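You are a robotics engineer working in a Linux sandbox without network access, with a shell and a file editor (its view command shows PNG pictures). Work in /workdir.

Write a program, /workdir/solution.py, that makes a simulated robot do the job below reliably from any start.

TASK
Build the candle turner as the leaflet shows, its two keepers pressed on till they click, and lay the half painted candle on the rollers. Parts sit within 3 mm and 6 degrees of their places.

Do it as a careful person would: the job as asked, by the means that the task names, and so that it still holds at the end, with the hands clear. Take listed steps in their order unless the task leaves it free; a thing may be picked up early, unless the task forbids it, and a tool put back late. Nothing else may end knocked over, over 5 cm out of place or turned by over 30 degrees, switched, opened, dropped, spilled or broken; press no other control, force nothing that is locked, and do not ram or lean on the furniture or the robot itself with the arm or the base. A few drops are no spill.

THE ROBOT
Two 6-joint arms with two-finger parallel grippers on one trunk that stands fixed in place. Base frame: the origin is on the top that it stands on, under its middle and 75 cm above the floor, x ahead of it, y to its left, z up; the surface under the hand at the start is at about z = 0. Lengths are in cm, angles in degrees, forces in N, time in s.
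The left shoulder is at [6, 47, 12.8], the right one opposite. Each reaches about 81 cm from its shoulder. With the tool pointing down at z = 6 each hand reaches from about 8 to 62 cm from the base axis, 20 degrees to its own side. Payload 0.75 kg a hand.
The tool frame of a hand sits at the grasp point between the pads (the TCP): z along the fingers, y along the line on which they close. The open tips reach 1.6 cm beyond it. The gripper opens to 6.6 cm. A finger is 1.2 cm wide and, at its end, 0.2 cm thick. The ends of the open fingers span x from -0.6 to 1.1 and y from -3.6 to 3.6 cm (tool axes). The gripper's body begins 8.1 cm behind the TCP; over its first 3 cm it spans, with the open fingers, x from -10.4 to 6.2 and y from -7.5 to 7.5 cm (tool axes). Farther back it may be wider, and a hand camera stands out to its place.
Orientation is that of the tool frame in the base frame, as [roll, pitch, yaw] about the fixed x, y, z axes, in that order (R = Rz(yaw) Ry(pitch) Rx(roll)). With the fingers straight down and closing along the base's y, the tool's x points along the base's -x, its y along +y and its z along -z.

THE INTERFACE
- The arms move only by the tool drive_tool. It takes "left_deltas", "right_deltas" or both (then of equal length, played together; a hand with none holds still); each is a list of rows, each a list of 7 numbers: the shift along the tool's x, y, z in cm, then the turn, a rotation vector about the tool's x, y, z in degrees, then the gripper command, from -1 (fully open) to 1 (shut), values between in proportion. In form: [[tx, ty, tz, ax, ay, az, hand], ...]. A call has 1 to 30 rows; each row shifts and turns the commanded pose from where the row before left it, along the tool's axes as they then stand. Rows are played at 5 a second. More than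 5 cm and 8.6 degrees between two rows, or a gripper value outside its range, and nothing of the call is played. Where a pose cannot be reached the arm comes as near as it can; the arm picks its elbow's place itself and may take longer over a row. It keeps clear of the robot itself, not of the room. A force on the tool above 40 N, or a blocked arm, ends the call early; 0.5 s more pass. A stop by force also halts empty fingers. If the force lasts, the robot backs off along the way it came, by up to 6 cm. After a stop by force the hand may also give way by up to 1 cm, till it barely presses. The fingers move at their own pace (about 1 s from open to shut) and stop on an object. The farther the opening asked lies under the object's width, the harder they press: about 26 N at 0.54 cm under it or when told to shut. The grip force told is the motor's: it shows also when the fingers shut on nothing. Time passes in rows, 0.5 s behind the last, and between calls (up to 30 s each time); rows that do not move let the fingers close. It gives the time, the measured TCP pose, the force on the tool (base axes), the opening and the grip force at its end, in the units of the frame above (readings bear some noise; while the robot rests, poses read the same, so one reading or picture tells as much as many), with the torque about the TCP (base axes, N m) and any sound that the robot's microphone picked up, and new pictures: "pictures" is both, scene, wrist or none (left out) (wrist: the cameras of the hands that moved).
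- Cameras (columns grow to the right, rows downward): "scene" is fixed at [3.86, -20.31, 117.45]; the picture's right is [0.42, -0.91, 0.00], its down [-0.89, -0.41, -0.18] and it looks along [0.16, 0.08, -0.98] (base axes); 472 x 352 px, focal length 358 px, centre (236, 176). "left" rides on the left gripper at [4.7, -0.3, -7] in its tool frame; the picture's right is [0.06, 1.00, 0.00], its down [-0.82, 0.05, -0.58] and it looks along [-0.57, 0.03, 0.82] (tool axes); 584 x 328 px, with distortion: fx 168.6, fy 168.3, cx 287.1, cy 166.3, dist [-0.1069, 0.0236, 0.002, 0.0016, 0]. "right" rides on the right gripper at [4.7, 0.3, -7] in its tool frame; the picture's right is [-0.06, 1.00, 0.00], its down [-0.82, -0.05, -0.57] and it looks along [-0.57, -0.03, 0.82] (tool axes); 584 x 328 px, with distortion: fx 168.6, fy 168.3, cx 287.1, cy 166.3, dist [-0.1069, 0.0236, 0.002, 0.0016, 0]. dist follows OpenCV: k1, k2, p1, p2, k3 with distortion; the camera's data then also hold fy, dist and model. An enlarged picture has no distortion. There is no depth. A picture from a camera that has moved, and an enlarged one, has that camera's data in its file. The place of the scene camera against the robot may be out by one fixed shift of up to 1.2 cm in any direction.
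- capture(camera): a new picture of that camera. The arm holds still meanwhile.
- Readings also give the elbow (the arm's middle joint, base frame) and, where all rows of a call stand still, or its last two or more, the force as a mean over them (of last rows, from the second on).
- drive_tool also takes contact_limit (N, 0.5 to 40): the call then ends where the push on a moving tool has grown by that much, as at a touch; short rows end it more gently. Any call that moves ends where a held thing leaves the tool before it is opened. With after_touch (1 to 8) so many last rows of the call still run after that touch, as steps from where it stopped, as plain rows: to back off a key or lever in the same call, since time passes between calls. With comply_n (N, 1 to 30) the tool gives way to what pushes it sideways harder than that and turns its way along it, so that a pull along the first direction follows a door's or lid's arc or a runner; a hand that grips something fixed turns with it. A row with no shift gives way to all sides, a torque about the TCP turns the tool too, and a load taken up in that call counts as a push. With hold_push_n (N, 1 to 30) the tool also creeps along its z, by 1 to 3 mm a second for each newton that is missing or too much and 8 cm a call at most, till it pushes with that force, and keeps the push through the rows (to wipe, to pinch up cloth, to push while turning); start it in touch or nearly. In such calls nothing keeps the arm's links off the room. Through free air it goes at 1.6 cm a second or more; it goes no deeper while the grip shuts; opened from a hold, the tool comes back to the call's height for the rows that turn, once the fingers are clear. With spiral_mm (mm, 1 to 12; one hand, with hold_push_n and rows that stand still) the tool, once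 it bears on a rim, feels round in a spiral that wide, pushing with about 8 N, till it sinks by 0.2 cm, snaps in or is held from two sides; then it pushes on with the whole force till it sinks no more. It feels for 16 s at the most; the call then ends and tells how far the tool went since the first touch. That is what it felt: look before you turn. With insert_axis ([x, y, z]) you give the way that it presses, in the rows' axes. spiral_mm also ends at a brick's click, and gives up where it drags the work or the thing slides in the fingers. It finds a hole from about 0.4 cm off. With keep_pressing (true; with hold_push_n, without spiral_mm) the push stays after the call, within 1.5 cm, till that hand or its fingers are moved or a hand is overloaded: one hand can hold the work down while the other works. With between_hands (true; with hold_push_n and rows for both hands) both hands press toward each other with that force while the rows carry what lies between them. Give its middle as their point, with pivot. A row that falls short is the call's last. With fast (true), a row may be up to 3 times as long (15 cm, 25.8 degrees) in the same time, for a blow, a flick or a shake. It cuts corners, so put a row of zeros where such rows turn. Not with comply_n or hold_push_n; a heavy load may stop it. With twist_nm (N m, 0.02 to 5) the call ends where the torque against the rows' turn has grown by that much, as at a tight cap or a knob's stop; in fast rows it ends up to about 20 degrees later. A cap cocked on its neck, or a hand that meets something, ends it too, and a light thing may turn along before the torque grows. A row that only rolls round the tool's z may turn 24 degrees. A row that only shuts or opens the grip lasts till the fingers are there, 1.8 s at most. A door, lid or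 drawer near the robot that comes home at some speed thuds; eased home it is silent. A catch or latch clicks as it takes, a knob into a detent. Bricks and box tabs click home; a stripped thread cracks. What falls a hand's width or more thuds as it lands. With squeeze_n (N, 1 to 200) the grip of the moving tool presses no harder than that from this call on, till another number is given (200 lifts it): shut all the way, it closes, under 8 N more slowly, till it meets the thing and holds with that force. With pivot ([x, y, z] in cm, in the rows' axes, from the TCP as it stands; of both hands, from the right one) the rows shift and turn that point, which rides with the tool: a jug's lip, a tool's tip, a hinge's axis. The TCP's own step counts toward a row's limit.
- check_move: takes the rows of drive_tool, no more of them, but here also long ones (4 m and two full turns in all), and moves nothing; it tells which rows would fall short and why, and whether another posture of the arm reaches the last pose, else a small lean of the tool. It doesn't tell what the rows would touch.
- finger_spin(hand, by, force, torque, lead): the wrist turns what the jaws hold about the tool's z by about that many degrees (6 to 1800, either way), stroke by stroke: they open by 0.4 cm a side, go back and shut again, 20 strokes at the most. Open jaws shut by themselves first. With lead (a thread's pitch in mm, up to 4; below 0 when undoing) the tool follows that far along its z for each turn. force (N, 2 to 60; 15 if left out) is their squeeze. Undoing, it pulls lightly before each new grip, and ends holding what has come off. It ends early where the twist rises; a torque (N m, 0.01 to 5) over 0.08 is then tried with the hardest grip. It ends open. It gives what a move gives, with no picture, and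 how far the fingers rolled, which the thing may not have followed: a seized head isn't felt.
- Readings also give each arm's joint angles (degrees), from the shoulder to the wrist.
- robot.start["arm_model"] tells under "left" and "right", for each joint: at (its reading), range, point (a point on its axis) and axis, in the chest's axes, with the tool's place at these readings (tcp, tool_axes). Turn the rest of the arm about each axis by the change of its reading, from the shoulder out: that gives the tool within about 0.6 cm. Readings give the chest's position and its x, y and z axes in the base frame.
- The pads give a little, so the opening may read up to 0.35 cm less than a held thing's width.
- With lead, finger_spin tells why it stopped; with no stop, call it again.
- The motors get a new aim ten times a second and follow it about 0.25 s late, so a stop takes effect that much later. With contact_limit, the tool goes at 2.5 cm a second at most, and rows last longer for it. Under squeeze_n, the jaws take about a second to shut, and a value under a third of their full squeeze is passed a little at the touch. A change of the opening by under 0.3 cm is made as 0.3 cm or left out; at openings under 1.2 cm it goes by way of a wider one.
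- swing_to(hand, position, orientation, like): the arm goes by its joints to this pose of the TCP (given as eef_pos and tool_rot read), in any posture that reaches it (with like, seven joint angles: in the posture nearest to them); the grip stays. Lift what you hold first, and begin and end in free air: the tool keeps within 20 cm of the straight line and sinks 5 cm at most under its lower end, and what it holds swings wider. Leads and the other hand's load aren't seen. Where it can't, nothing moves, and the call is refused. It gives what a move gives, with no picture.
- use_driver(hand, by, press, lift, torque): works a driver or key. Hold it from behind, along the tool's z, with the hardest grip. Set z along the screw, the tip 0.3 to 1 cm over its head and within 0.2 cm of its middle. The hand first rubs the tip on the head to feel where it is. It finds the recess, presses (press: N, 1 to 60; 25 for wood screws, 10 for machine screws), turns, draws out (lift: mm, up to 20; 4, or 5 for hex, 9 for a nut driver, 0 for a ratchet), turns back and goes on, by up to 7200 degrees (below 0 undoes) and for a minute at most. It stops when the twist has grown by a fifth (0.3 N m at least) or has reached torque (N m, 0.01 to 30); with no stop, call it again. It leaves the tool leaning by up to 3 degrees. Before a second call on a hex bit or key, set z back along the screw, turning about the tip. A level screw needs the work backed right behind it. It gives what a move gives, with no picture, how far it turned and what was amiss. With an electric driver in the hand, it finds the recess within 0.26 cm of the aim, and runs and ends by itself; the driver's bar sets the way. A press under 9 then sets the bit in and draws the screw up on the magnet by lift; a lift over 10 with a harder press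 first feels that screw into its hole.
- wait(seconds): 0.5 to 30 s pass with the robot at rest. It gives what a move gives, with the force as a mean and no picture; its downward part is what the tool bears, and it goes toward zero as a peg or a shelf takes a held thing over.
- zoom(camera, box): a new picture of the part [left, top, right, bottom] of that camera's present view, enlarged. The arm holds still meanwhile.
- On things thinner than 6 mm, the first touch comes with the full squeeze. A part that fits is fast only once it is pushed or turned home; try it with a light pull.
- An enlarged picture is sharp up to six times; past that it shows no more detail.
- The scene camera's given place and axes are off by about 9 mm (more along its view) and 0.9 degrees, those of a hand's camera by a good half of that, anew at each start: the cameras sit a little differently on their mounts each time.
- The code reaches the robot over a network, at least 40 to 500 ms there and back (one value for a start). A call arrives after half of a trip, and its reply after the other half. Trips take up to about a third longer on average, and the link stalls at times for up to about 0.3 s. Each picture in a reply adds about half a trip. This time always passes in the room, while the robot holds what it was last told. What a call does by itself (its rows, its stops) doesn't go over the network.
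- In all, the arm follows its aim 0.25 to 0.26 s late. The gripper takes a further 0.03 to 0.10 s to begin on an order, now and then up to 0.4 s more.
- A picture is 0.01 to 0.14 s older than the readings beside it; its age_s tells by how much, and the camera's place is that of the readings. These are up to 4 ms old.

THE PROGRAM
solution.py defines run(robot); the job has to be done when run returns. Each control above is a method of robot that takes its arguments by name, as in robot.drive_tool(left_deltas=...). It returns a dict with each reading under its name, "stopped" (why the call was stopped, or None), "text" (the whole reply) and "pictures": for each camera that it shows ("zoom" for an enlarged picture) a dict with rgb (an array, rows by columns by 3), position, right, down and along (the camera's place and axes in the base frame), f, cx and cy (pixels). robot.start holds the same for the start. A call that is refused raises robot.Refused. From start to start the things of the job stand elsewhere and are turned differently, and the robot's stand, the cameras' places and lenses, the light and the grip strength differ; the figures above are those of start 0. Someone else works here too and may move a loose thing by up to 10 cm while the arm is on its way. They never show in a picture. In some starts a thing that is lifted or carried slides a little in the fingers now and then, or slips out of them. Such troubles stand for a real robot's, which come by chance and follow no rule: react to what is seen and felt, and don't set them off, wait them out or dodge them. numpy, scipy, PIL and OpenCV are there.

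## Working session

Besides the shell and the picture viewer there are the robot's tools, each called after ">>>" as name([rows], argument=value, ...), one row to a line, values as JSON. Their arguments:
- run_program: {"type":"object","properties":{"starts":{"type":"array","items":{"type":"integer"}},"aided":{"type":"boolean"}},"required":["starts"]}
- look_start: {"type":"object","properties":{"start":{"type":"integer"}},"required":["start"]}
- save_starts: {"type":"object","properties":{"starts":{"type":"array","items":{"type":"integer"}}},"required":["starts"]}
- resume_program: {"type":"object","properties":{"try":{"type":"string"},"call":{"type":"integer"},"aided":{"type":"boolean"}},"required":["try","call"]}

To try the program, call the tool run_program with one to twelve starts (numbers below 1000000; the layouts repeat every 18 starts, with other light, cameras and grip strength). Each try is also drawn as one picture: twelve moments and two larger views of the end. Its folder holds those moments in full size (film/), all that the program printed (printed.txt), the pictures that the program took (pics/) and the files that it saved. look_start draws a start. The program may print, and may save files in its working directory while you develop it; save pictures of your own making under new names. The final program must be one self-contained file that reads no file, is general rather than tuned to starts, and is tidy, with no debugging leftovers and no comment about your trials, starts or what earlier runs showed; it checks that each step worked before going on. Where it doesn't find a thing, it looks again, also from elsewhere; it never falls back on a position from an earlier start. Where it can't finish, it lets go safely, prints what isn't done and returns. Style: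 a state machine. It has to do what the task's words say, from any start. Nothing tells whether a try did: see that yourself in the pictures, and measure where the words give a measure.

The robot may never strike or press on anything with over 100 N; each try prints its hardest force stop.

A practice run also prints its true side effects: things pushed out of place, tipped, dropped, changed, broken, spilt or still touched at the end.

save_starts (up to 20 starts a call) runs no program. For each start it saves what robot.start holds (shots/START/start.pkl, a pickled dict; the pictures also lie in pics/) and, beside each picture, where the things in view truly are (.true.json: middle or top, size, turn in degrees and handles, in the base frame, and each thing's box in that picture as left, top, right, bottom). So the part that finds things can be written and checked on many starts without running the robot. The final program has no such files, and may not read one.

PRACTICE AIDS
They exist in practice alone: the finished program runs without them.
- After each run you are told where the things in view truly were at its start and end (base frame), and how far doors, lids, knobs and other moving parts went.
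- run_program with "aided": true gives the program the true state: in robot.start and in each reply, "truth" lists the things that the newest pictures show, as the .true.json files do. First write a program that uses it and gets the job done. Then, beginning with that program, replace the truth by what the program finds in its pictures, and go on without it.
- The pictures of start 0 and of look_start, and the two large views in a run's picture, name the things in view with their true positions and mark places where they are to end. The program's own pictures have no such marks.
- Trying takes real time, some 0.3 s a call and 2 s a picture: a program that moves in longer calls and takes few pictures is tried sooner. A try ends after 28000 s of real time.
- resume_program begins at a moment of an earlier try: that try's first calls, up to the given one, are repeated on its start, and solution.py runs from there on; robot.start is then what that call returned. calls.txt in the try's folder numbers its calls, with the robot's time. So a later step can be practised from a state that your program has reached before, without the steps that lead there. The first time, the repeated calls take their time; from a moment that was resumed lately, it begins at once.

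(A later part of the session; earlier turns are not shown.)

```bash
cd /workdir && cat src/j_machine.py
```

```text
# ----------------------------------------------------------------------------- the job


class Part(Body):
    """A part of the kit; T is None while its place isn't known."""

    def __init__(self, kind):
        super().__init__(kind.shape, None)
        self.kind, self.misses = kind, []
        self.seated = self.tumbled = self.lost = False

    @property
    def puzzling(self):
        """Whether its outline leaves open which way up it lies."""
        return self.tumbled and self.kind is KEEPER


class Dropped(Exception):
    """The part has left the fingers."""


class Builder:
    """The state machine. Each state is a method that returns the next state."""

    PATIENCE = 16

    def __init__(self, robot):
        self.arms = {side: Arm(robot, side) for side in ("left", "right")}
        self.scene = SceneCamera(robot)
        self.steps = leaflet()
        self.parts = [Part(step.kind) for step in self.steps]
        self.base = Body(BASE, np.eye(4))
        self.kit = [Body(BOARD, np.eye(4)), self.base]
        self.stand = Body(STAND, np.eye(4))
        self.board = Ground(self.kit)
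        self.arm = self.step = self.part = self.hold = self.target = None
        self.ready, self.holding = set(), False

    def run(self):
        state = self.set_up
        while state:
            try:
                state = state()
            except Dropped:
                state = self.recover

    def retry(self, state, weight=1):
        """The state to go on with after a setback, unless the step has had too many."""
        self.step.setbacks += weight
        if self.step.setbacks < self.PATIENCE:
            return state
        return self.put_back if self.holding else self.finish

    # ---- what is where

    def others(self):
        """Everything that is known, but for the part in work."""
        return [*self.kit, self.stand] + [p for p in self.parts if p.T is not None and p is not self.part]

    def everything(self):
        lying = self.part is not None and self.part.T is not None and not self.holding
        return self.others() + [self.part] * lying

    def ground(self):
        return Ground([p for p in self.others() if isinstance(p, Part) and p.seated] + [self.stand], self.board)

    @property
    def load(self):
        return Body(self.part.shape, self.arm.tool @ self.hold.grip)

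    def adopt(self, kit):
        """Goes over to the kit's frame, given in the robot's."""
        for arm in self.arms.values():
            arm.move_frame(inv(kit) @ inv(self.stand.T))
        self.stand.T = inv(kit)

    def look(self, at, zoom=1.3):
        """A picture from the working hand, its pose corrected against the kit."""
        arm = self.arm
        view = arm.picture(zoom, at)
        if self.holding:
            view.load = [Body(self.part.shape, inv(arm.mount) @ self.hold.grip)]
        arm.cast = balance(view, self.everything())
        arm.calibrate(view, self.kit, self.everything())
        return view

    def overview(self):
        """Enlarged pictures of the whole workplace from the scene camera, if that has made out the kit."""
        spots = [np.array([x, y, 1.0]) for x in (-18, 6) for y in (-26, 1, 28) if self.scene.frame.sure]
        views = [self.scene.picture(self.scene.zoom_for(40, p), p) for p in spots]
        for view in views:
            view.limbs = [Body(b.shape, inv(view.T) @ b.T) for arm in self.arms.values() for b in arm.limbs()]
        return views

    def seek(self, views):
        """Searches the views for the part in work; true if it is found."""
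        part = self.part
        T, quality = search(part, views, self.others(), self.ground())
        part.T = T if quality > (0.2 if part.lost else 0.5) else None
        return part.T is not None

    def seek_below(self):
        return self.seek([self.look(apply(self.arm.tool, [2, 0, 8]), 1.0)])

    # ---- moves

    def travel(self, goal):
        """Takes the working hand up, across and down to a pose, no higher than it has to."""
        arm, start = self.arm, self.arm.tool
        points = np.r_[PALM[::2], finger_points(max(arm.jaw, arm.opening))[::2]]
        if self.holding:
            points = np.r_[points, apply(self.hold.grip, self.part.kind.hull)]
        bodies = self.everything()
        for level in min(start[2, 3], goal[2, 3]) + np.arange(0, 20, 1.5):
            a, b = (shifted(T, max(level - T[2, 3], 0) * EZ) for T in (start, goal))
            poses = [a] + [arm.true(q) for q in arm.route(a, b, 2.5)]
            swept = np.concatenate([apply(T, points) for T in poses])
            if clearance(swept, bodies) > 1.6 and swept[:, 2].min() > 5.2:
                break
        arm.move(*([a, b] if a[2, 3] > start[2, 3] + 0.01 else [b]))
        self.check_hold()
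        if b[2, 3] > goal[2, 3] + 0.01:
            self.move(goal, pace=1.8)

    def move(self, goal, pace=1.0, **options):
        reply = self.arm.move(goal, pace=pace, **options)
        self.check_hold()
        return reply

    def rise(self, height, pace=1.3):
        self.move(shifted(self.arm.tool, height * EZ), pace)
        if not self.arm.synced:
            self.arm.sync()

    def check_hold(self):
        if self.holding and self.arm.opening < self.hold.width - 0.6:
            raise Dropped

    def park(self):
        if self.arm:
            self.travel(self.arm.stand @ self.arm.park)
            self.arm = None

    def use(self, arm):
        """Makes an arm the working one; on its first use it learns where it truly is."""
        if arm is not self.arm:
            self.park()
            self.arm = arm
        if arm.side in self.ready:
            return
        spots = {"right": [((-6, -10, 16), 0, 10), ((-3, 2, 14), 40, 10), ((-2, -6, 13), -10, -5)],
                 "left": [((-6, 20, 17), -30, 10), ((-3, 16, 16), -60, 20), ((-8, 18, 14), -20, 15)]}[arm.side]
        good, mounted = 0, False
        for spot in spots * 2:
            self.travel(tool_pose(*spot))
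            mounted = mounted or arm.find_mount()
            good += self.look(apply(arm.tool, [2, 0, 8])).sure
            if good == 3:
                break
        self.ready.add(arm.side)

    def down_to(self, height, pace=0.3, free=False):
        """Lowers the part toward a height over its target and tells where it has got to from there."""
        self.move(self.hold.tool_for(shifted(self.target, height * EZ)), pace=pace, free=free)
        return gap(self.load.T, self.target)[:3]

    def sink(self):
        """Lowers the part into its seat by stages. False as soon as it stays behind."""
        step = self.step
        floor = step.drop or -0.15
        now = min(gap(self.load.T, self.target)[2], step.entry)
        for height in np.unique(np.maximum(now - np.array([0.45, 0.85, 2]), floor))[::-1]:
            if self.down_to(height)[2] > max(height, 0) + 0.3:
                return False
        return True

    def feel_round(self):
        """Has the part, which stands on a rim, feel for the way in."""
        arm = self.arm
        arm.drive([arm.aim] * 3, hold_push_n=8, spiral_mm=4, insert_axis=(-arm.tool[2, :3]).tolist())
        self.check_hold()
        arm.sync()

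    def bear_down(self, tool, forces):
        """Pushes harder and harder at a pose of the tool till there is a click or it sinks too far."""
        arm, aim = self.arm, tool
        for force in forces:
            drift = gap(arm.tool, tool, TIP)
            if arm.clicks or drift[2] < -0.35:
                break
            aim = nudged(aim, -0.6 * drift * [1, 1, 0, 1, 1, 1], apply(tool, TIP))
            arm.push(aim, force)
            self.check_hold()

    def let_go(self):
        """Opens the fingers as far as there is room, and draws them off the part."""
        arm, hold = self.arm, self.hold
        self.part.T, self.holding = self.load.T, False
        arm.grip(hold.width + max(room_to_open(hold, self.part.kind, self.part.T, self.others()), 0.6))
        if arm.opening < arm.jaw - 0.25:
            arm.grip(hold.width + 0.1)
        self.rise_clear()

    def rise_clear(self):
        """Lifts the empty hand till its fingers have room to open wide, and opens them."""
        points = apply(self.arm.tool, finger_points(0, 2.2, 4.4, OPEN))
        heights = (h for h in np.arange(1, 9, 0.5) if clearance(points + h * EZ, self.everything()) > 0.6)
        self.rise(next(heights, 9), 0.7)
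        self.arm.jaw = OPEN
        self.rise(2.5)

    def look_at_load(self):
        return self.look(self.load.centre, 1.0 if self.part.shape.size > 6 else 1.4)

    def feel_load(self, view, margin, carried=False):
        """Finds from a picture how the part sits in the fingers, and gives the share of its lines found.

        A change is believed where it fits better by the margin. A part that was carried may have slid far.
        """
        tool, shape = view.T @ inv(self.arm.mount), self.part.shape
        pinch, axes = apply(tool, PINCH), np.kron(np.eye(2), tool[:3, :3])
        bodies, view.load = self.others(), []
        colours = Evidence(view, bodies)
        before = Body(shape, tool @ self.hold.grip)
        area, lines = len(colours.cover(before)) + 50, len(Outline(view, [before], bodies)) + 1

        def fit_with(slide, twist, reach, shift=np.zeros(3), swing=0):
            held = Body(shape, nudged(before.T, np.r_[shift, swing * RAD * tool[:3, 1]], pinch))
            doubt = np.diag([slide, 0.03, slide, *np.array([0.15, 1, 0.15]) * twist * RAD]) ** 2
            fit = match([view], [held], bodies, axes @ doubt @ axes.T, pinch, reach=reach)
            fit.T = fit.move @ held.T
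            after = Body(shape, fit.T)
            fit.merit *= np.sqrt(min(len(Outline(view, [after], bodies)) / lines, 1))
            fit.merit += 0.5 * colours.cover(after).sum() / area
            fit.merit -= 0.06 * np.linalg.norm((after.centre - before.centre)[:2])
            return fit

        fit = prefer([fit_with(0.005, 0.05, [4]), fit_with(0.1, 2, [10, 6, 4])], margin)
        if carried and fit.found < 0.85:
            level = unit(np.cross(tool[:3, 1], EZ))
            down = np.cross(tool[:3, 1], level)
            shifts = [d * down for d in np.arange(0.4, 3.7, 0.4)] + [d * level for d in np.arange(-2.8, 3, 0.8)]
            slid = [fit_with(0.25, 2, [10, 6, 4], shift) for shift in shifts]
            swung = [fit_with(0.4, 6, [14, 7, 4], swing=a) for a in (0, -8, 8, -16, 16, -25, 25)]
            fit = prefer([fit, prefer(slid, 0), prefer(swung, 0)], 0.08)
        if fit.found > 0.35:
            self.hold.grip = inv(tool) @ fit.T
        view.load = [Body(shape, inv(self.arm.mount) @ self.hold.grip)]
        return fit.found

    def find_seat(self, view):
        """Finds from a picture where the base, which has some play, and with it the seat truly is."""
        others = [b for b in self.others() if b is not self.base]
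        fit = match([view], [Body(BASE, np.eye(4))], others, [0.08, 0.08, 0.01, 1e-4, 1e-4, 0.3 * RAD],
                    np.zeros(3), reach=(6, 4))
        if fit.found > 0.5:
            self.base.T = fit.move
        self.target = self.base.T @ self.seat

    def find_pins(self, view):
        """Moves the target with the post under it, which may lean in its slot."""
        post = self.step.on.part
        upright = Body(post.shape, self.base.T @ self.step.on.seat)
        others = [b for b in self.others() if b is not post]
        fit = match([view], [upright], others, [0.04, 0.03, 0.01, 1.5 * RAD, 0.3 * RAD, 0.4 * RAD],
                    upright.T[:3, 3], reach=(8, 5, 4))
        if fit.found > 0.5:
            post.T = fit.move @ upright.T
            self.target = fit.move @ self.target

    def miss(self, T):
        """How far a pose of the part is from its seat: sideways, upward, and in degrees."""
        kind, seat = self.part.kind, self.base.T @ self.step.seat
        d = apply(T, kind.shape.centre) - apply(seat, kind.shape.centre)
        if kind.spin is None:
            off = min(angle(T, S) for S in kind.alike(seat))
        else:
            along = (T[:3, :3] @ kind.spin) @ kind.spin
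            off = np.arccos(min(abs(along) if kind.twin else along, 1)) / RAD
        return np.linalg.norm(d[:2]), d[2], off

    # ---- states

    def set_up(self):
        """Takes both hands out of the scene camera's way."""
        for arm in self.arms.values():
            arm.sync()
            arm.move(arm.park)
        return self.survey

    def survey(self):
        """Finds the kit with the scene camera."""
        kit = self.scene.find_kit(self.kit)
        if kit is None:
            return self.scout
        self.adopt(kit)
        return self.take_stock

    def scout(self):
        """Looks for the kit with a hand's camera, from several places."""
        arm = self.arm = self.arm or self.arms["right"]
        for y in (-14, -4, -26):
            arm.move(arm.stand @ tool_pose((32, y, 34), 0, 10))
            view = arm.picture()
            view.T = inv(arm.stand) @ view.T
            self.adopt(find_board(view))
            if self.look(np.zeros(3), 1.0).sure:
                return self.take_stock
        print("The kit's board could not be found.")
        return self.put_back if self.holding else self.finish

    def take_stock(self):
        """Looks where the loose parts lie."""
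        held = self.part if self.holding else None
        loose = sorted((p for p in self.parts if not p.seated and p is not held), key=lambda p: -p.shape.size)
        for part in loose:
            part.T = None
        views = self.overview()
        for self.part in loose:
            self.seek(views)
        self.part = held
        return self.bring if held else self.choose

    def reorient(self):
        """The kit isn't where it was: clears the view for a new survey."""
        self.rise(5)
        self.travel(self.arm.stand @ self.arm.park)
        return self.retry(self.survey, 2)

    def choose(self):
        """Takes up the first step that is still open, once all parts have been looked for."""
        self.step = next((s for s in self.steps if s.part is None), None)
        if self.step is None:
            return self.finish
        home = self.step.seat[:3, 3] * [1, 3, 1]
        loose = sorted((p for p in self.parts if p.kind is self.step.kind and not p.seated),
                       key=lambda p: np.inf if p.T is None else np.linalg.norm(p.centre - home))
        self.part = next((p for p in self.parts if p.T is None and not p.lost), loose[0])
        return self.find if self.part.T is None else self.prepare

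    def find(self):
        """Looks for the part: from where the hand is, from the scene camera, then from several places."""
        part = self.part
        part.T = None
        if self.arm and self.seek_below():
            return self.choose
        if self.scene.frame.sure and len(part.misses) < 4:
            self.park()
            if self.seek(self.overview()):
                return self.choose
        for side, spots in (("right", [(-2, -24), (-4, 0), (-20, -8)]), ("left", [(-4, 26), (-20, 24)])):
            self.use(self.arms[side])
            for x, y in spots:
                self.travel(tool_pose((x, y, 20), 0, 5))
                if self.seek_below():
                    return self.choose
        part.misses, part.tumbled, part.lost = [], True, True
        return self.retry(self.choose, 4)

    def prepare(self):
        """Decides how to take the part and where to; without a way, it and its neighbours are sought anew."""
        way = plan(self.step, self.part.T, self.arms, self.others())
        if way is None:
            spot, reach = self.part.centre, self.part.shape.size + 2
            self.part.misses.append(spot)
            self.arms["right"].barred = []
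            for p in self.parts:
                if not p.seated and p.T is not None and np.linalg.norm(p.centre - spot) < reach + p.shape.size:
                    p.T = None
            return self.retry(self.choose, 2)
        self.hold, self.target, self.final = way
        self.seat = self.target
        return self.approach

    def approach(self):
        """Brings the open hand over the part and makes sure of its place."""
        part, hold = self.part, self.hold
        self.use(hold.arm)
        self.arm.jaw = OPEN
        self.travel(shifted(hold.tool_for(part.T), 7 * EZ))
        ground, planned = self.ground(), part.T
        for height in (2.5, 0):
            closely = part.puzzling and height > 0
            view = self.look(part.centre, 2.4 if closely else 1.3)
            if view.astray:
                return self.reorient
            T, found = refine(part.kind, part.T, [view], self.others(), ground, 0.25 + 0.14 * height)
            if found < (0.35 if part.misses else 0.55):
                if height == 0:
                    self.rise(6)
                self.arm.grip(OPEN)
                part.misses.append(part.centre)
                return self.retry(self.find)
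            part.T = true_roll(T, view) if closely else T
            if np.linalg.norm(gap(part.T, planned)[:3]) > 1.5 or angle(part.T, planned) > 15:
                return self.retry(self.prepare)
            self.arm.jaw = hold.opening
            self.move(shifted(hold.tool_for(part.T), height * EZ), pace=1.2 if height else 0.8)
        return self.grasp

    def grasp(self):
        """Shuts the fingers on the part and lifts it."""
        arm, hold = self.arm, self.hold
        if arm.tool[2, 3] < hold.tool_for(self.part.T)[2, 3] + 0.45:
            arm.grip(0, rows=3)
            if -0.45 < arm.opening - hold.width < 0.3:
                off = gap(inv(arm.tool) @ self.part.T, hold.grip, apply(inv(hold.grip), PINCH))
                hold.grip = nudged(hold.grip, off * [1, 0, 1, 0, 1, 0], PINCH)
                self.holding = True
                self.rise(2.5)
                return self.bring if self.final else self.set_down
            arm.grip(hold.opening)
        arm.barred.append(hold.tool_for(self.part.T))
        self.rise_clear()
        return self.retry(self.find)

    def put_back(self):
        """Picks a free place for a part that won't go in, so that it can be taken afresh."""
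        kind, hold, bodies = self.part.kind, self.hold, self.others()
        places, drawbacks = resting_places(kind, self.load.T, 0, bodies, self.arm)
        order = np.argsort(drawbacks + strain(self.arm, hold.tool_for(np.array(places))))
        roomy = (i for i in order[:50] if room_to_open(hold, kind, shifted(places[i], 0.1 * EZ), bodies))
        self.target, self.part.tumbled = places[next(roomy, order[0])], True
        return self.set_down

    def set_down(self):
        """Puts the part down at a place from which it can be taken better."""
        self.travel(self.hold.tool_for(shifted(self.target, 2.5 * EZ)))
        self.feel_load(self.look_at_load(), 0.04, True)
        self.down_to(0.6, 0.6, free=True)
        self.down_to(-0.1)
        self.let_go()
        self.part.T = self.board.settle(self.part.kind, self.part.T)
        return self.retry(self.prepare)

    def bring(self):
        """Brings the part close to its seat and makes sure of both."""
        step = self.step
        aside = self.hold.tool_for(shifted(self.target, step.aside + (step.entry + 2) * EZ))
        self.travel(self.arm.within_reach(aside))
        view = self.look_at_load()
        if view.astray:
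            return self.reorient
        clear = 1.0 if self.feel_load(view, -0.05 if step.tries % 2 else 0.04, True) > 0.5 else 4.0
        self.find_seat(view)
        if step.on:
            self.find_pins(view)
        spare = gap(self.load.T, self.target)[2] - step.entry
        if spare < clear:
            self.rise(clear + 0.5 - spare)
        off = np.linalg.norm(self.down_to(step.entry + clear, 0.7, free=True)[:2])
        return self.line_up if off < 0.8 else self.back_off

    def line_up(self):
        """Lines the part up by sight, just over its seat."""
        step = self.step
        view = self.look_at_load()
        self.feel_load(view, 0.1)
        if not step.on:
            self.find_seat(view)
        for height in (0.55, 0.45, 0.35, 0.3, 0.25):
            off = np.linalg.norm(self.down_to(step.entry + height, free=True)[:2])
            if off > 0.8:
                return self.back_off
            if off < 0.06 + 0.1 * (step.drop > 0):
                break
        return self.insert

    def back_off(self):
        """Lifts a part that has met something in its way, for another try."""
        step = self.step
        self.rise(max(step.entry + 0.8 - gap(self.load.T, self.target)[2], 1.2), 0.6)
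        step.tries += 1
        return self.retry(self.bring if step.tries % 4 else self.put_back)

    def insert(self):
        """Lowers the part into its seat, feeling for the way in where that is needed."""
        step = self.step
        self.arm.clicks = 0
        home = self.sink()
        if not home and step.firm:
            self.bear_down(self.hold.tool_for(shifted(self.target, 0.2 * EZ)), [step.firm])
            home = gap(self.load.T, self.target)[2] < 0.4
        if not home and step.tries >= step.feel:
            self.feel_round()
            home = self.arm.clicks > 0 or self.sink()
        if home and step.on:
            self.bear_down(self.hold.tool_for(self.target), (7, 11, 15, 19))
            step.clicked = self.arm.clicks > 0
            self.target = shifted(self.base.T @ self.seat, gap(self.load.T, self.target)[2] * EZ)
            self.down_to(0)
        else:
            self.feel_load(self.look_at_load(), 0.08)
            _, high, off = self.miss(self.load.T)
            if not home or high > step.drop + 0.4 or off > 3.5:
                return self.back_off
        self.let_go()
        return self.check

    def check(self):
        """Looks whether the part sits in its place."""
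        part, step = self.part, self.step
        views, above = [], self.arm.tool
        for aside in ((0, 0, 0), (-4, 3, 2), (1, -4, 2)):
            if views:
                self.move(self.arm.within_reach(shifted(above, aside)), 1.5)
            views.append(self.look(part.centre, 1.0 if part.shape.size > 6 else 1.4))
            self.find_seat(views[-1])
            body = Body(part.shape, self.target)
            fit = match(views, [body], self.others(), [0.3, 0.3, 0.15, 2 * RAD, 2 * RAD, 2 * RAD], body.centre,
                        reach=(10, 6, 4))
            part.T = fit.move @ body.T
            sideways, high, off = self.miss(part.T)
            if fit.found > 0.4 and sideways < 0.45 and abs(high) < 0.3 and off < 4:
                if step.on and not step.clicked:
                    return self.retry(self.press)
                part.T, part.seated, step.part = self.target, True, part
                return self.choose
        if step.on and fit.found > 0.4 and sideways < 0.45 and off < 8:
            return self.retry(self.press, 2)
        return self.retry(self.prepare if fit.found > 0.6 else self.find)

    def press(self):
        """Presses a keeper home with the tips of the shut fingers."""
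        arm, step = self.arm, self.step
        top = self.hold.tool_for(self.target)
        top = shifted(top, apply(self.target, (0, 0, self.part.shape.high[2])) - apply(top, TIP))
        arm.grip(0.2, rows=3)
        self.move(shifted(top, 1.0 * EZ))
        self.move(shifted(top, 0.3 * EZ), 0.3)
        self.move(shifted(top, -0.1 * EZ), 0.3, free=False)
        arm.clicks = 0
        self.bear_down(top, (10, 16, 22, 28))
        step.presses += 1
        step.clicked = arm.clicks > 0 or step.presses >= 3
        self.rise_clear()
        return self.check

    def recover(self):
        """After a drop: clears the hand and has the part looked for."""
        self.holding = False
        self.part.T, self.part.tumbled = None, True
        self.arm.grip(OPEN)
        self.rise(5)
        return self.retry(self.find)

    def finish(self):
        self.park()
        for step in self.steps:
            if step.part is None:
                print("Not done:", step.name)


def run(robot):
    Builder(robot).run()
```

```bash
cd /workdir && cat src/h_search.py src/i_plan.py
```

```text
# ----------------------------------------------------------------------------- finding parts


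def stance_pose(up, yaw=0.0):
    """A pose in which the part's axis `up` points upward."""
    R = np.eye(3) if up[2] > 0.5 else turn(EX, 180) if up[2] < -0.5 else turn(np.cross(up, EZ), 90)
    return pose(R=turn(EZ, yaw) @ R)


class Ground:
    """The height of whatever a part could lie on."""

    LOW, HIGH, CELL = np.array([-38.0, -42.0]), np.array([24.0, 52.0]), 0.25

    def __init__(self, bodies, under=None):
        x, y = (np.arange(a, b, self.CELL) + self.CELL / 2 for a, b in zip(self.LOW, self.HIGH))
        eye = np.array([0, 0, 1e4])
        rays = np.stack(np.meshgrid(x, y, 0.0, indexing="ij"), -1).reshape(-1, 3) - eye
        rays /= np.linalg.norm(rays, axis=1)[:, None]
        height = eye[2] + np.minimum(trace(bodies, eye, rays)[0], 2e4) * rays[:, 2]
        self.height = np.maximum(height.reshape(len(x), len(y)), 0 if under is None else under.height)

    def below(self, points):
        k = np.clip(((points[..., :2] - self.LOW) / self.CELL).astype(int), 0, np.array(self.height.shape) - 1)
        return self.height[k[..., 0], k[..., 1]]

    def covers(self, points):
        return ((points[..., :2] > self.LOW) & (points[..., :2] < self.HIGH)).all(-1)

    def settle(self, kind, T):
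        """The pose in which a part comes to rest when it is let down from about T."""
        T = kind.tidy(T)
        for bed in kind.beds:
            d = (T[:3, 3] - bed[:3, 3]) * [1, 0 if kind.spin is EY and abs(T[1, 3] - bed[1, 3]) < 3 else 1, 1]
            if np.linalg.norm(d) < 0.7 and min(T[2, 2], abs(T[0, 0])) > 0.98:
                return pose([*T[:2, 3], bed[2, 3]], turn(EZ, np.arctan2(T[1, 0], T[0, 0]) / RAD))
        points = apply(T, kind.points[kind.normals @ T[2, :3] < -0.65])
        middle = apply(T, kind.points.mean(0))
        d = points - middle
        rise = self.below(points) - points[:, 2]
        tilt = (0, 0) if kind.spin is EZ and abs(T[2, 2]) < 0.5 else (-0.4, 0.4)
        ahead = unit(T[:3, 1] * [1, 1, 0]) if kind.spin is EY else EX
        side = np.cross(EZ, ahead)
        rest = linprog([1, 0, 0], -np.c_[np.ones(len(d)), d @ ahead, d @ side], -rise,
                       bounds=[(None, None), tilt, (0, 0) if kind.spin is EY else tilt])
        lift, a, b = rest.x
        return nudged(T, np.r_[0, 0, lift, b * ahead - a * side], middle)


class Evidence:
    """For each spot of a view: how much likelier each material is than what is expected there."""

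    STEP = 3

    def __init__(self, view, bodies):
        self.view = view
        pixels, size = pixel_grid(view, self.STEP)
        self.rays = view.rays(pixels)
        depth, _, material, _, _ = trace(bodies + view.riders, view.eye, self.rays)
        tone = tones(view.colours(pixels))
        like = np.stack([view.likeness(tone, m).reshape(size) for m in range(len(MATERIALS))])
        material = material.reshape(size)
        near = np.stack([cv2.dilate(np.uint8(material == m), np.ones((3, 3))) for m in range(len(MATERIALS))])
        self.odds = np.log((like + 0.02) / ((like * near).max(0) + 0.02)).astype(np.float32).clip(-2, 2.5)
        self.depth = depth.reshape(size)

    def score(self, kind, R, places):
        """The mean odds over the faces that a part would show at each of the places."""
        points, normals, materials = kind.marks
        d = places[:, None] + points @ R.T - self.view.eye
        far = np.linalg.norm(d, axis=-1)
        facing = np.maximum(-(d * (normals @ R.T)).sum(-1) / far, 0)
        pixels = self.view.project(d.reshape(-1, 3) + self.view.eye)[0].reshape(*far.shape, 2)
        u, v = np.moveaxis(np.clip((pixels / self.STEP).astype(int), 0, np.array(self.depth.shape[::-1]) - 1), -1, 0)
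        shown = facing * self.view.shows(pixels) * (far < self.depth[v, u] + 0.6)
        return (self.odds[materials, v, u] * shown).sum(1) / (0.7 * shown.sum(1) + 0.3 * facing.sum(1) + 1e-6)

    def cover(self, body):
        """The odds at all the spots that a body would cover."""
        depth, _, material, _, _ = trace([body], self.view.eye, self.rays)
        k = np.flatnonzero(depth < self.depth.ravel())
        return self.odds.reshape(len(MATERIALS), -1)[material[k], k]

    def guesses(self, kind, ground, stances):
        """Likely poses of a part, as (score, pose)."""
        odds = self.odds[np.unique(kind.materials)].max(0)
        odds = cv2.blur(odds, (3, 3)).ravel()
        k = np.flatnonzero((odds > 0.35) & np.isfinite(self.depth.ravel()) & (self.rays[:, 2] < -0.2))
        k = k[np.argsort(-odds[k])]
        found = [(self.score(kind, np.eye(3), T[None, :3, 3])[0] + 0.5, T) for T in kind.beds]
        for up in stances:
            half = np.abs(up) @ (kind.shape.high - kind.shape.low) / 2
            seeds = self.view.eye + self.rays[k] * (self.depth.ravel()[k] + half / self.rays[k, 2])[:, None]
            seeds = seeds[ground.covers(seeds)]
            seeds = seeds[np.sort(np.unique(np.round(seeds[:, :2] / 0.5), axis=0, return_index=True)[1])][:700]
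            if not len(seeds):
                continue
            even = kind.twin and abs(up[2]) > 0.5
            step = 360 if kind.spin is EZ and up[2] else 7.5 if kind.shape.size > 6 else 15
            for yaw in np.arange(0, 180 if even else 360, step):
                R = stance_pose(up, yaw)[:3, :3]
                places = seeds - R @ kind.shape.centre
                under = kind.points[kind.normals @ up < -0.85] @ R.T
                places[:, 2] = (ground.below(places[:, None] + under) - under[:, 2]).max(1)
                score = self.score(kind, R, places)
                found += [(score[i] - 0.15 * (up[2] < 0.5), pose(places[i], R)) for i in np.argsort(-score)[:3]]
        return found


def refine(kind, T, views, bodies, ground, spread=0.6):
    """Fits a part that lies near T to the views. Gives its pose and the share of its lines found.

    The part is taken to rest on the ground, unless it fits clearly better otherwise.
    """
    def fit_from(T, sideways, upward, tilt):
        body = Body(kind.shape, T)
        scale = max(v.f / np.linalg.norm(v.eye - body.centre) for v in views)
        reach = [r for r in (28, 14) if r < 3 * sideways * scale] + [7, 4]
        fit = match(views, [body], bodies, [sideways, sideways, upward, tilt * RAD, tilt * RAD, 0.15 * sideways],
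                    body.centre, reach=reach)
        fit.T = kind.tidy(fit.move @ T)
        points = apply(fit.T, kind.points)
        if np.percentile(np.minimum(ground.below(points), BOARD_TOP) - points[:, 2], 95) > 0.5:
            fit.found = fit.merit = 0.0
        return fit

    rough = fit_from(ground.settle(kind, T), spread, 0.1, 2)
    fits = [fit_from(ground.settle(kind, rough.T), 0.2, 0.02, 0.5)]
    if fits[0].found < 0.8:
        fits += [fit_from(start, spread, 0.3, 5) for start in (rough.T, T)]
    fit = prefer(fits, 0.08)
    return fit.T, fit.found * min(fit.count / 20, 1)


def true_roll(T, view):
    """A keeper's outline is alike on all four sides: gives the pose that suits the marks on its upper face."""
    def showing(S):
        score = 0.003 * (angle(S, T) < 1)
        for points, normal, step, darkness in KEEPER_MARKS:
            if S[2, :3] @ normal > 0.5:
                level = np.array([tones(view.colours(view.project(apply(S, points + k * step))[0]))[:, 0]
                                  for k in np.arange(-1.5, 1.6, 0.25)])
                score += np.median(np.minimum(level[:-8], level[8:]) - level[4:-4], axis=1).max() - darkness
        return score

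    centre = pose(KEEPER.shape.centre)
    return max((T @ centre @ pose(R=turn(EX, a)) @ inv(centre) for a in range(0, 360, 90)), key=showing)


def search(part, views, bodies, ground):
    """The part's pose that fits best of all in the views, or None, and how well it fits.

    Places near two of the earlier misses are left out. A part that has tumbled may lie in
    any way, so many more guesses are followed up.
    """
    kind, evidence = part.kind, [Evidence(v, bodies) for v in views]
    guesses = [g for e in evidence for g in e.guesses(kind, ground, kind.hypotheses(part.tumbled))]
    tried, best = [], (None, 0.0)
    for score, T in sorted(guesses, key=lambda g: -g[0]):
        if score < 0.25 or len(tried) == (120 if part.tumbled else 5):
            break
        middle = apply(T, kind.shape.centre)
        barred = clearance(middle[None], bodies) < -0.3 or sum(np.linalg.norm(middle - p) < 2 for p in part.misses) > 1
        repeated = any(np.linalg.norm(middle - p) < 2.5 and up @ T[2, :3] > 0.5 for p, up in tried)
        if barred or repeated and not part.tumbled:
            continue
        tried.append((middle, T[2, :3]))
        seen = [e for e in evidence if e.view.shows(e.view.project(middle)[0][0])]
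        if seen:
            T, found = refine(kind, T, [e.view for e in seen], bodies, ground)
            score = max(e.score(kind, T[:3, :3], T[None, :3, 3])[0] for e in seen) - 0.15 * (T[2, 2] < 0.5)
            if found > 0.35 and found * score > best[1] and clearance(apply(T, [kind.shape.centre]), bodies) > -0.3:
                best = (true_roll(T, seen[0].view) if part.puzzling else T, found * score)
    return best


# ----------------------------------------------------------------------------- planning a grasp


class Hold:
    """A way to hold a part: `grip` is its pose in the tool's frame."""

    def __init__(self, arm, grip, axis, width, cost):
        self.arm, self.grip, self.axis, self.width, self.cost = arm, grip, axis, width, cost
        self.opening = None

    def tool_for(self, T):
        return T @ inv(self.grip)


def strain(arm, tools):
    """How awkward poses of the tool are for an arm; infinite if it can't work there."""
    above = tools.copy()
    above[..., 2, 3] += 7
    margin = np.minimum(arm.margin(tools), arm.margin(above) + 5)
    tilt = np.arccos(np.clip(-tools[..., 2, 2], -1, 1)) / RAD
    roll = arm.links.joints(inv(arm.stand) @ tools)[..., 5]
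    cost = (tilt / 30) ** 2 + (np.maximum(25 - margin, 0) / 15) ** 2 + 0.04 * roll ** 2
    return np.where((margin > 4) & (tilt < 58) & (np.abs(tools[..., 2, 1]) < 0.35), cost, np.inf)


def room_for(tool, openings, bodies, load):
    """Whether a hand can come down to a pose round its load, with its fingers at any of the openings."""
    lifts = np.array([0, 1, 2.5, 5])[:, None, None] * EZ
    fingers = (apply(tool, finger_points(*openings)) + lifts).reshape(-1, 3)
    return clearance(fingers, bodies) > 0.1 and clearance(apply(tool, PALM), [*bodies, load]) > 0.6


def holds(kind, T, arms):
    """All ways in which the arms could pinch a part that lies at T."""
    for (point, axis, width, drawback), side in itertools.product(kind.grips, SIDES):
        y = side * T[:3, :3] @ axis
        if abs(y[2]) < 0.33:
            z = unit(y * y[2] - EZ)
            tools = np.array([pose(apply(T, point), np.c_[np.cross(y, z), y, z] @ turn(EY, lean)) @ pose(-PINCH)
                              for lean in np.arange(-52.5, 53, 7.5)])
            for arm in arms:
                for tool, cost in zip(tools, strain(arm, tools)):
                    if cost < np.inf:
                        yield Hold(arm, inv(tool) @ T, axis, width, cost + drawback)


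def room_to_open(hold, kind, T, bodies):
    """By how much the fingers can let go of a part at T; 0 if they have no room at all."""
    tool, load = hold.tool_for(T), Body(kind.shape, T)
    spreads = [s for s in (1.6, 1.2, 0.8, 0.1) if hold.width + s <= OPEN]
    return next((s for s in spreads if room_for(tool, [hold.width + s], bodies, load)), 0)


def opening_for(hold, kind, T, bodies):
    """The opening with which the fingers come down round a part at T and nothing else; 0 if there is none."""
    tool, load = hold.tool_for(T), Body(kind.shape, T)
    openings = (min(hold.width + extra, OPEN) for extra in (1.8, 1.2, 0.7))
    opening = next((o for o in openings if room_for(tool, np.linspace(hold.width, o, 3), bodies, load)), 0)
    return opening if opening and hold.arm.reaches(tool) else 0


def transfers(kind, T, targets, drawbacks, arms, bodies, release):
    """The ways to take a part from T to one of the targets, as (cost, hold, target), best first."""
    options = list(holds(kind, T, arms))
    if not options or not len(targets):
        return
    targets = np.array(targets)
    costs = np.array([h.cost + drawbacks + strain(h.arm, h.tool_for(targets)) for h in options])
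    for _ in range(1000):
        i, j = np.unravel_index(costs.argmin(), costs.shape)
        cost, hold, target = costs[i, j], options[i], targets[j]
        if cost == np.inf:
            return
        costs[i, j] = np.inf
        if hold.opening is None:
            hold.opening = opening_for(hold, kind, T, bodies)
        if not hold.opening:
            costs[i] = np.inf
        elif (room_to_open(hold, kind, shifted(target, release * EZ), bodies)
              and hold.arm.reaches(hold.tool_for(target))):
            yield cost, hold, target


def resting_places(kind, T, turns, bodies, arm):
    """Poses on clear parts of the board that are so many quarter turns from upright, and their drawbacks."""
    ups = [up for up, n in kind.stances if n == turns]
    raised = [Body(Shape(*[s for s in b.shape.filled if s.corners[:, 2].max() > 1 or b.shape is not BOARD]), b.T)
              for b in bodies]
    targets = [S for bed in kind.beds for S in kind.alike(bed)
               if kind.spin is EY and clearance(apply(bed, kind.hull), [b for b in bodies if b.shape is not BOARD]) > 1]
    drawbacks = [-2.0] * len(targets)
    for x, y in itertools.product(np.arange(-13, 15, 3.0), np.arange(-34, 35, 3.0)):
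        spot = np.array([x, y, BOARD_TOP])
        room = clearance(spot[None] + 0.2 * EZ, raised)
        ease = strain(arm, tool_pose(spot + 3 * EZ)[None])[0]
        if room < 3.5 or ease == np.inf or np.linalg.norm(spot - arm.shoulder) < 25:
            continue
        for up, yaw in itertools.product(ups, range(0, 360, 360 if kind.spin is EZ and turns != 1 else 30)):
            S = stance_pose(up, yaw)
            S = shifted(S, spot - apply(S, kind.shape.centre) * [1, 1, 0] - apply(S, kind.shape.corners).min(0) * EZ)
            if room > kind.shape.size + 1.5 or clearance(apply(S, kind.hull), raised) > 1.5:
                more = kind.alike(S) if up[2] < 0.5 or kind.spin is EZ else [S]
                targets += more
                drawbacks += [ease + 4 / room + np.linalg.norm(spot - T[:3, 3]) / 40
                              + max(abs(x - 0.5) - 11, 0) / 3] * len(more)
    return targets, np.array(drawbacks)


def plan(step, T, arms, bodies):
    """How to move a part on from T: (hold, target, whether that is its seat), or None.

    The right hand does the fitting. A part that it can't take well as it lies is first set
    down at a better place.
    """
    kind, fitter = step.kind, arms["right"]

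    def direct(T):
        seats = kind.alike(step.seat)
        return next(transfers(kind, T, seats, 0, [fitter], bodies, step.drop + 0.2), (np.inf, None, None))

    def relays(T, turns):
        return transfers(kind, T, *resting_places(kind, T, turns, bodies, fitter), arms.values(), bodies, 0.1)

    turns = kind.turns(T)
    cost, hold, seat = (np.inf, None, None) if turns else direct(T)
    good = 1.0 if step.on else 4.0
    if cost > good:
        for _, relay, place in itertools.islice(relays(T, max(turns - 1, 0)), 25):
            if turns > 1 or direct(place)[0] < min(cost - 0.5, 2 * good):
                return relay, place, False
    if turns:
        for _, relay, place in itertools.islice(relays(T, turns), 10):
            if next(relays(place, turns - 1), None):
                return relay, place, False
    return (hold, seat, True) if hold else None
```

```bash
cd /workdir && cat src/a_head.py src/c_models.py; cat build.sh tr.sh tmp/tail_drop.py tmp/cfg.py
```

```text
"""Builds the candle turner: posts, rollers, keepers, hand rest, lacquer pot, candle.

Every part and the kit board are known as solid models. Pictures are matched to these
models, which tells where the cameras, the fingers and the parts truly are. A state
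machine fetches one part after the other, steers it over its seat by sight, presses it
home and checks the result before it goes on. Lengths are in cm, forces in N.
"""
import functools
import itertools

import cv2
import numpy as np
from scipy.optimize import linprog
from scipy.spatial.transform import Rotation

# ----------------------------------------------------------------------------- poses

EX, EY, EZ = np.eye(3)
RAD = np.pi / 180


def unit(v):
    return np.asarray(v, float) / (np.linalg.norm(v) + 1e-12)


def turn(axis, degrees):
    return Rotation.from_rotvec(unit(axis) * degrees * RAD).as_matrix()


def rotvec(R):
    return Rotation.from_matrix(R[:3, :3]).as_rotvec()


def pose(p=(0, 0, 0), R=None):
    T = np.eye(4)
    T[:3, 3] = p
    if R is not None:
        T[:3, :3] = R
    return T


def inv(T):
    return pose(-T[:3, :3].T @ T[:3, 3], T[:3, :3].T)


def apply(T, points):
    return np.asarray(points, float) @ T[:3, :3].T + T[:3, 3]


def shifted(T, d):
    return pose(T[:3, 3] + d, T[:3, :3])


def nudged(T, step, pivot):
    """T shifted by step[:3] and turned by step[3:] about pivot, both in outer axes."""
    R = Rotation.from_rotvec(step[3:]).as_matrix()
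    return pose(R @ (T[:3, 3] - pivot) + pivot + step[:3], R @ T[:3, :3])


def gap(A, B, at=(0, 0, 0)):
    """The shift of the point `at` and the turn that take pose B to pose A."""
    return np.r_[apply(A, at) - apply(B, at), rotvec(A[:3, :3] @ B[:3, :3].T)]


def angle(A, B):
    return np.linalg.norm(rotvec(A[:3, :3] @ B[:3, :3].T)) / RAD


def blend(A, B, t):
    return nudged(A, gap(B, A) * t, A[:3, 3])


# ----------------------------------------------------------------------------- the kit

# The kit's frame lies on the table under the middle of the turner's base: x away from the
# robot, y to its left. Posts and keepers are long in their x, the other parts in their y.
BOARD_TOP, BASE_TOP, SOCKET_FLOOR = 0.9, 2.7, 1.5
BOARD_X, BOARD_Y = both(17, 0.5), both(38)
SIDES = (-1, 1)


def pin(x, y, foot, top, radius):
    return [rod("steel", 2, (foot, top - radius / 3), radius, (x, y)),
            rod("steel", 2, (top - radius / 3, top), radius, (x, y), radius * 0.68)]


def rack(marks, y, floor, top):
    """A bar whose teeth and notches take turns between the marks."""
    return [block("wood", marks[i:i + 2], both(0.4, y), (BOARD_TOP, floor if i % 2 else top))
            for i in range(len(marks) - 1)]


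def base_shape():
    """The turner's base with its well, its slots and its pins."""
    solids = [block("wood", both(6), both(11.2), (BOARD_TOP, BASE_TOP)),
              rod("wood", 2, (SOCKET_FLOOR, BASE_TOP), 1.55, (-4, -8.8), cut=True)]
    for s in SIDES:
        solids += [block("wood", both(2.83, 1.5), both(0.73, 8.5 * s), (SOCKET_FLOOR, BASE_TOP), cut=True),
                   *pin(-4, 2.5 + 5.5 * s, BASE_TOP, 4.3, 0.4)]
    return Shape(*solids)


def board_shape():
    """The board with its holders, and the table with the leaflet and the towel."""
    solids = [block("mat", both(16.93, 0.5), both(37.93), (BOARD_TOP - 0.01, BOARD_TOP)),
              block("table", BOARD_X, BOARD_Y, (0, BOARD_TOP - 0.01), lines=False),
              block("table", (-45, 38), (-41, 90), (-1, 0), lines=False),
              Solid("unknown", 1, both(21.5), [(0, 19.2), (26.5, 38.4), (26.5, 40), (0, 40)], lines=False),
              block("unknown", (-9, 17), (44, 80), (0, 0.3), lines=False)]
    for s in SIDES:
        solids += [*rack((-11.8, -11, -9, -5, -3, -2.2), 24 + 5 * s, 2.1, 2.9),
                   *rack((-6, -5.15, -2.85, -2), -22.75 + 3.25 * s, 1.65, 2.6)]
        for t in SIDES:
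            solids += [block("wood", (4.1 * s, 6.9 * s), (11.3 * t, 12.1 * t), (BOARD_TOP, 1.4)),
                       block("wood", (6.1 * s, 6.9 * s), (9.3 * t, 11.3 * t), (BOARD_TOP, 1.4)),
                       block("wood", (3, 7), (17.5 * s + 0.8 * t, 17.5 * s + 1.4 * t), (BOARD_TOP, 1.7))]
    return Shape(*solids)


def post_shape():
    solids = [block("wood", both(2.8), both(0.7), (0, 6.1))]
    for s in SIDES:
        notch = [(4.75, -0.15), (4.97, -0.325), (6.1, -0.325), (6.1, 0.325), (4.97, 0.325), (4.75, 0.15)]
        mouth = [(5.85, -0.325), (6.1, -0.46), (6.1, 0.46), (5.85, 0.325)]
        solids += [Solid("wood", 1, both(0.7), np.array(o) + [0, 1.1 * s], cut=True) for o in (notch, mouth)]
        solids += pin(2.2 * s, 0, 6.1, 6.9, 0.25)
    return Shape(*solids)


def roller_shape(material, knob):
    solids = [rod(material, 1, both(7.2), 0.9), rod("steel", 1, both(7.6), 0.42),
              rod("steel", 1, (-9.9 if knob else -9.4, 9.4), 0.27)]
    return Shape(*solids, *[rod("pink", 1, (-11.2, -9.9), 1.4)] * knob)


class Kind:
    """A sort of part.

    grips: where it may be pinched, as (point, closing axis, width, drawback).
    stances: the axes that may point up when it lies about, each with the number of quarter
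    turns in the hand that stand it upright. spin: the axis that it is round about.
    twin: whether a half turn about its upright axis leaves it as it was.
    beds: where the board's holders take it.
    """

    def __init__(self, shape, grips, stances, spin=None, twin=False, beds=()):
        self.shape, self.grips, self.stances, self.spin, self.twin = shape, grips, stances, spin, twin
        self.beds = [pose(p) for p in beds]
        self.points, self.normals, self.materials = shape.surface(0.5)
        k = np.random.default_rng(0).permutation(len(self.points))[:120]
        self.marks = self.points[k], self.normals[k], self.materials[k]
        self.hull = np.r_[self.points[k], shape.corners[::3]]

    def tidy(self, T):
        """Takes out the turn about a round part's axis, which cannot be told."""
        if self.spin is None or abs(T[2, :3] @ self.spin) > 0.9:
            return T
        axis = T[:3, :3] @ self.spin
        x = unit(np.cross(axis, EZ))
        return pose(T[:3, 3], np.c_[x, axis, np.cross(x, axis)] if self.spin[1] else np.c_[x, np.cross(axis, x), axis])

    def turns(self, T):
        """The quarter turns that the part needs when it lies at T."""
        up = T[2, :3]
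        return max(self.stances, key=lambda s: np.r_[np.abs(up[:2]), up[2]] @ s[0])[1]

    def hypotheses(self, tumbled):
        """The upward axes to look for."""
        return [up for up, turns in self.stances if turns == 0 or tumbled or self.spin is EZ and turns == 1]

    def alike(self, T):
        """The poses at which the part fills the same space as at T."""
        angles = range(0, 360, 15) if self.spin is EZ else (0, 180) if self.twin else (0,)
        return [T @ pose(R=turn(EZ, a)) for a in angles]


def round_grips(width, middle):
    return [((0, middle + y, -0.15), EX, width, 0.3 * abs(y)) for y in (0, -1.5, 1.5, -3, 3)]


def flat_grips(width, height):
    return [((x, 0, height), EY, width, 1.5 * abs(x)) for x in (0, -1.8, 1.8)]


BOARD, BASE = board_shape(), base_shape()
POST = Kind(post_shape(), [*flat_grips(1.4, 3.2), ((0, 0, 3.2), EX, 5.6, 3), ((0, 0, 3.05), EZ, 6.1, 5)],
            [(EZ, 0), (EY, 1), (EX, 1)], twin=True, beds=[(5, 17.5 * s, BOARD_TOP) for s in SIDES])
PLAIN_ROLLER = Kind(roller_shape("grey", False), round_grips(1.8, 0), [(EZ, 0)], spin=EY, twin=True,
                    beds=[(-4, 24, 3)])
DRIVE_ROLLER = Kind(roller_shape("rubber", True), round_grips(1.8, -0.5), [(EZ, 0)], spin=EY, beds=[(-10, 24.5, 3)])
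KEEPER = Kind(Shape(block("walnut", both(2.885), both(0.785), (0, 1.6))),
              [*flat_grips(1.6, 0.9), ((0, 0, 0.9), EX, 5.8, 3), ((0, 0, 0.8), EZ, 1.6, 1)],
              [(EZ, 0), (EY, 1), (EX, 1), (-EZ, 2)], twin=True)
# What tells a keeper's faces apart, as (points, normal, step to plain wood, least darkness): holes and a seam.
KEEPER_MARKS = [([(x, 0, 0) for x in both(2.2)], -EZ, 0.5 * EY, 0.5),
                *[([(x / 5, 0.79 * s, 0.95) for x in range(-10, 11)], s * EY, 0.2 * EZ, 0.018) for s in SIDES],
                *[([(2.89 * s, y / 10, 0.95) for y in range(-5, 6)], s * EX, 0.2 * EZ, 0.018) for s in SIDES]]
REST = Kind(Shape(block("walnut", both(1.1), both(7), (0, 1.8)), block("felt", both(1.06), both(7), (1.8, 3))),
            [((0, y, 1.2), EX, 2.2, 0.4 * abs(y)) for y in (0, -2, 2)] + [((0, 0, 1.5), EZ, 3.0, 0)],
            [(EZ, 0), (EY, 1), (EX, 2), (-EZ, 2)], twin=True)
POT = Kind(Shape(rod("pink", 2, (0, 2.7), 1.5), rod("lid", 2, (2.7, 3.6), 1.6)),
           [((0, 0, 2.0), turn(EZ, a) @ EX, 3.0, 0) for a in range(0, 180, 15)] + [((0, 0, 1.8), EZ, 3.6, 1)],
           [(EZ, 0), (EY, 1), (-EZ, 2)], spin=EZ)
CANDLE = Kind(Shape(rod("mint", 1, (1.9, 7.1), 1.1), rod("wax", 1, (-3.5, 1.9), 1.1),
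                    rod("wax", 1, (-3.5, -4.7), 1.1, end_radius=0.92),
                    rod("wax", 1, (-4.7, -6.2), 0.92, end_radius=0.16), rod("wax", 1, (-6.2, -7.1), 0.12)),
              round_grips(2.2, 0.7), [(EZ, 0)], spin=EY, beds=[(-4, -24.6, 2.75)])


class Step:
    """One seat to fill, given in the base's frame.

    The part may first touch `entry` above its seat, and is let go `drop` above it. Before
    that it is looked at `aside` from there, where both it and the seat show well. A part that stays
    behind is pushed with the force `firm`, and from the try `feel` on it may feel round for
    the way in. A part that clicks goes `on` the part of an earlier step.
    """

    def __init__(self, name, kind, seat, entry, aside=(0, 0), drop=0.0, firm=0, feel=np.inf, on=None):
        self.name, self.kind, self.seat, self.entry = name, kind, pose(seat), entry
        self.aside, self.drop, self.firm, self.feel, self.on = np.r_[aside, 0], drop, firm, feel, on
        self.part, self.clicked = None, False
        self.tries = self.presses = self.setbacks = 0


def leaflet():
    """The steps in the leaflet's order; the base is in its place already."""
    posts = [Step(side + " post", POST, (1.5, y, SOCKET_FLOOR), 1.2, (0, 0.65 * y), feel=4)
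             for side, y in (("right", -8.5), ("left", 8.5))]
    return [*posts,
            Step("drive roller", DRIVE_ROLLER, (0.4, 0, 6.55), 1.5, drop=0.1),
            Step("plain roller", PLAIN_ROLLER, (2.6, 0, 6.55), 1.5, drop=0.8),
            Step("right keeper", KEEPER, (1.5, -8.5, 7.6), 0.7, (0, -3), firm=5, feel=2, on=posts[0]),
            Step("left keeper", KEEPER, (1.5, 8.5, 7.6), 0.7, (0, 3), firm=5, feel=2, on=posts[1]),
            Step("hand rest", REST, (-4, 2.5, BASE_TOP), 1.55, firm=6, feel=1),
            Step("lacquer pot", POT, (-4, -8.8, SOCKET_FLOOR), 1.2, feel=1),
            Step("candle", CANDLE, (1.5, -0.25, 8.22), 0.5, drop=0.05)]


# ----------------------------------------------------------------------------- the robot's shape

OPEN = 6.6
PINCH, TIP = np.array([0.37, 0, 1.3]), np.array([0.37, 0, 1.6])
STAND = Shape(rod("unknown", 2, (0, 3), 6, lines=False), rod("unknown", 2, (3, 30), 3, lines=False),
              *[rod("unknown", 2, (0, height), radius, (6, 47 * s), lines=False)
                for height, radius in ((2, 11), (8.5, 7.3), (18, 5.5)) for s in SIDES])
PALM = Shape(block("finger", both(3), both(7.5), (-12, -8.1)), block("finger", both(3.5), both(4), (-22, -12)),
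             block("finger", (3, 6.4), both(2), (-10, -6.3)),
             block("finger", (-10.4, -3), both(4.5), (-13, -8.1))).surface(1.6)[0]
BACKDROP = Shape(block("light", both(200), both(200), (10, 11), lines=False))


def finger_shape(opening):
    """Both fingers in the tool's frame."""
    def ring(s, x0, x1, y0, y1):
        y0, y1 = s * (0.505 * opening + y0), s * (0.505 * opening + y1)
        return [(x0, y0), (x1, y0), (x1, y1), (x0, y1)]

    tips = [Solid("finger", 2, (-2.4, 1.6), [ring(s, -1.66, 1.65, 0.41, 1.86), ring(s, -0.14, 0.89, -0.01, 0.06)])
            for s in SIDES]
    roots = [Solid("finger", 2, (-8.1, -2.4), [ring(s, -3.2, 3.4, 0.6, 3.6), ring(s, -1.8, 2.0, 0.35, 2.3)],
                   lines=False) for s in SIDES]
    return Shape(*tips, *roots)


@functools.lru_cache(maxsize=256)
def finger_points(*openings):
    """Points along the fingers' edges, closest together at the tips."""
    solids = [s for opening in openings for s in finger_shape(opening).solids]
    t = (1 - np.linspace(0, 1, 6) ** 1.7)[:, None, None]
    return np.concatenate([(s.corners[:4] * (1 - t) + s.corners[4:] * t).reshape(-1, 3) for s in solids])


#!/bin/bash
# usage: build.sh [dev [tail]]   (no argument: the final program)
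cd /workdir; if [ -z "$1" ]; then cat src/*.py > solution.py; else shift; cat src/*.py dev.py "$@" > solution.py; fi
python3 -m py_compile solution.py
#!/bin/bash
# tr.sh RUN FROM_PATTERN [LINES]
grep -v " cal " runs/$1/trace.txt | grep -A${3:-25} -m1 -- "$2" | cut -c1-230 | sed 's/  */ /g; s/\[ /[/g; s/ \]/]/g'


# drops parts on purpose; ONLY = words in the step names, LAST = number of steps run
_dice=[None];_dropped={}
def _drop(s,f):
    say('DROP',s.step.name,f,pdesc(s.load.T));_ev.append('DROP %s %.2f'%(s.step.name,f));_dropped[s.step.name]=None
    s.arm.grip(s.hold.width+1.2,rows=4);s.arm.grip(0,rows=3);s.check_hold()
_tr=Builder.travel
def _t(s,goal):
    if _dice[0] is None: _dice[0]=np.random.default_rng(int(_T[0].start['pictures']['scene']['rgb'].sum())+SEED)
    if s.holding and s.step.name not in _dropped and any(w in s.step.name for w in ONLY):
        _dropped[s.step.name]=f=_dice[0].choice(WHEN) if _dice[0].random()<P_DROP else None
        if f is not None and f<=1:
            a=s.arm.tool
            if f: _tr(s,goal if f==1 else shifted(blend(a,goal,f),(max(a[2,3],goal[2,3])-blend(a,goal,f)[2,3]+0.5)*EZ))
            _drop(s,f)
    return _tr(s,goal)
Builder.travel=_t
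_dn=Builder.down_to
def _d(s,*a,**k):
    r=_dn(s,*a,**k)
    if _dropped.get(s.step.name)==2: _drop(s,2)
    return r
Builder.down_to=_d
_ch=Builder.choose
def _c(s):
    r=_ch(s)
    return s.finish if s.step is not None and s.steps.index(s.step)>=LAST else r
_c.__name__='choose';Builder.choose=_c
SEED=1;P_DROP=0.6;ONLY=['roller','rest','pot','candle'];LAST=9;WHEN=[0,0.3,0.5,0.7,0.85,1,1]
```

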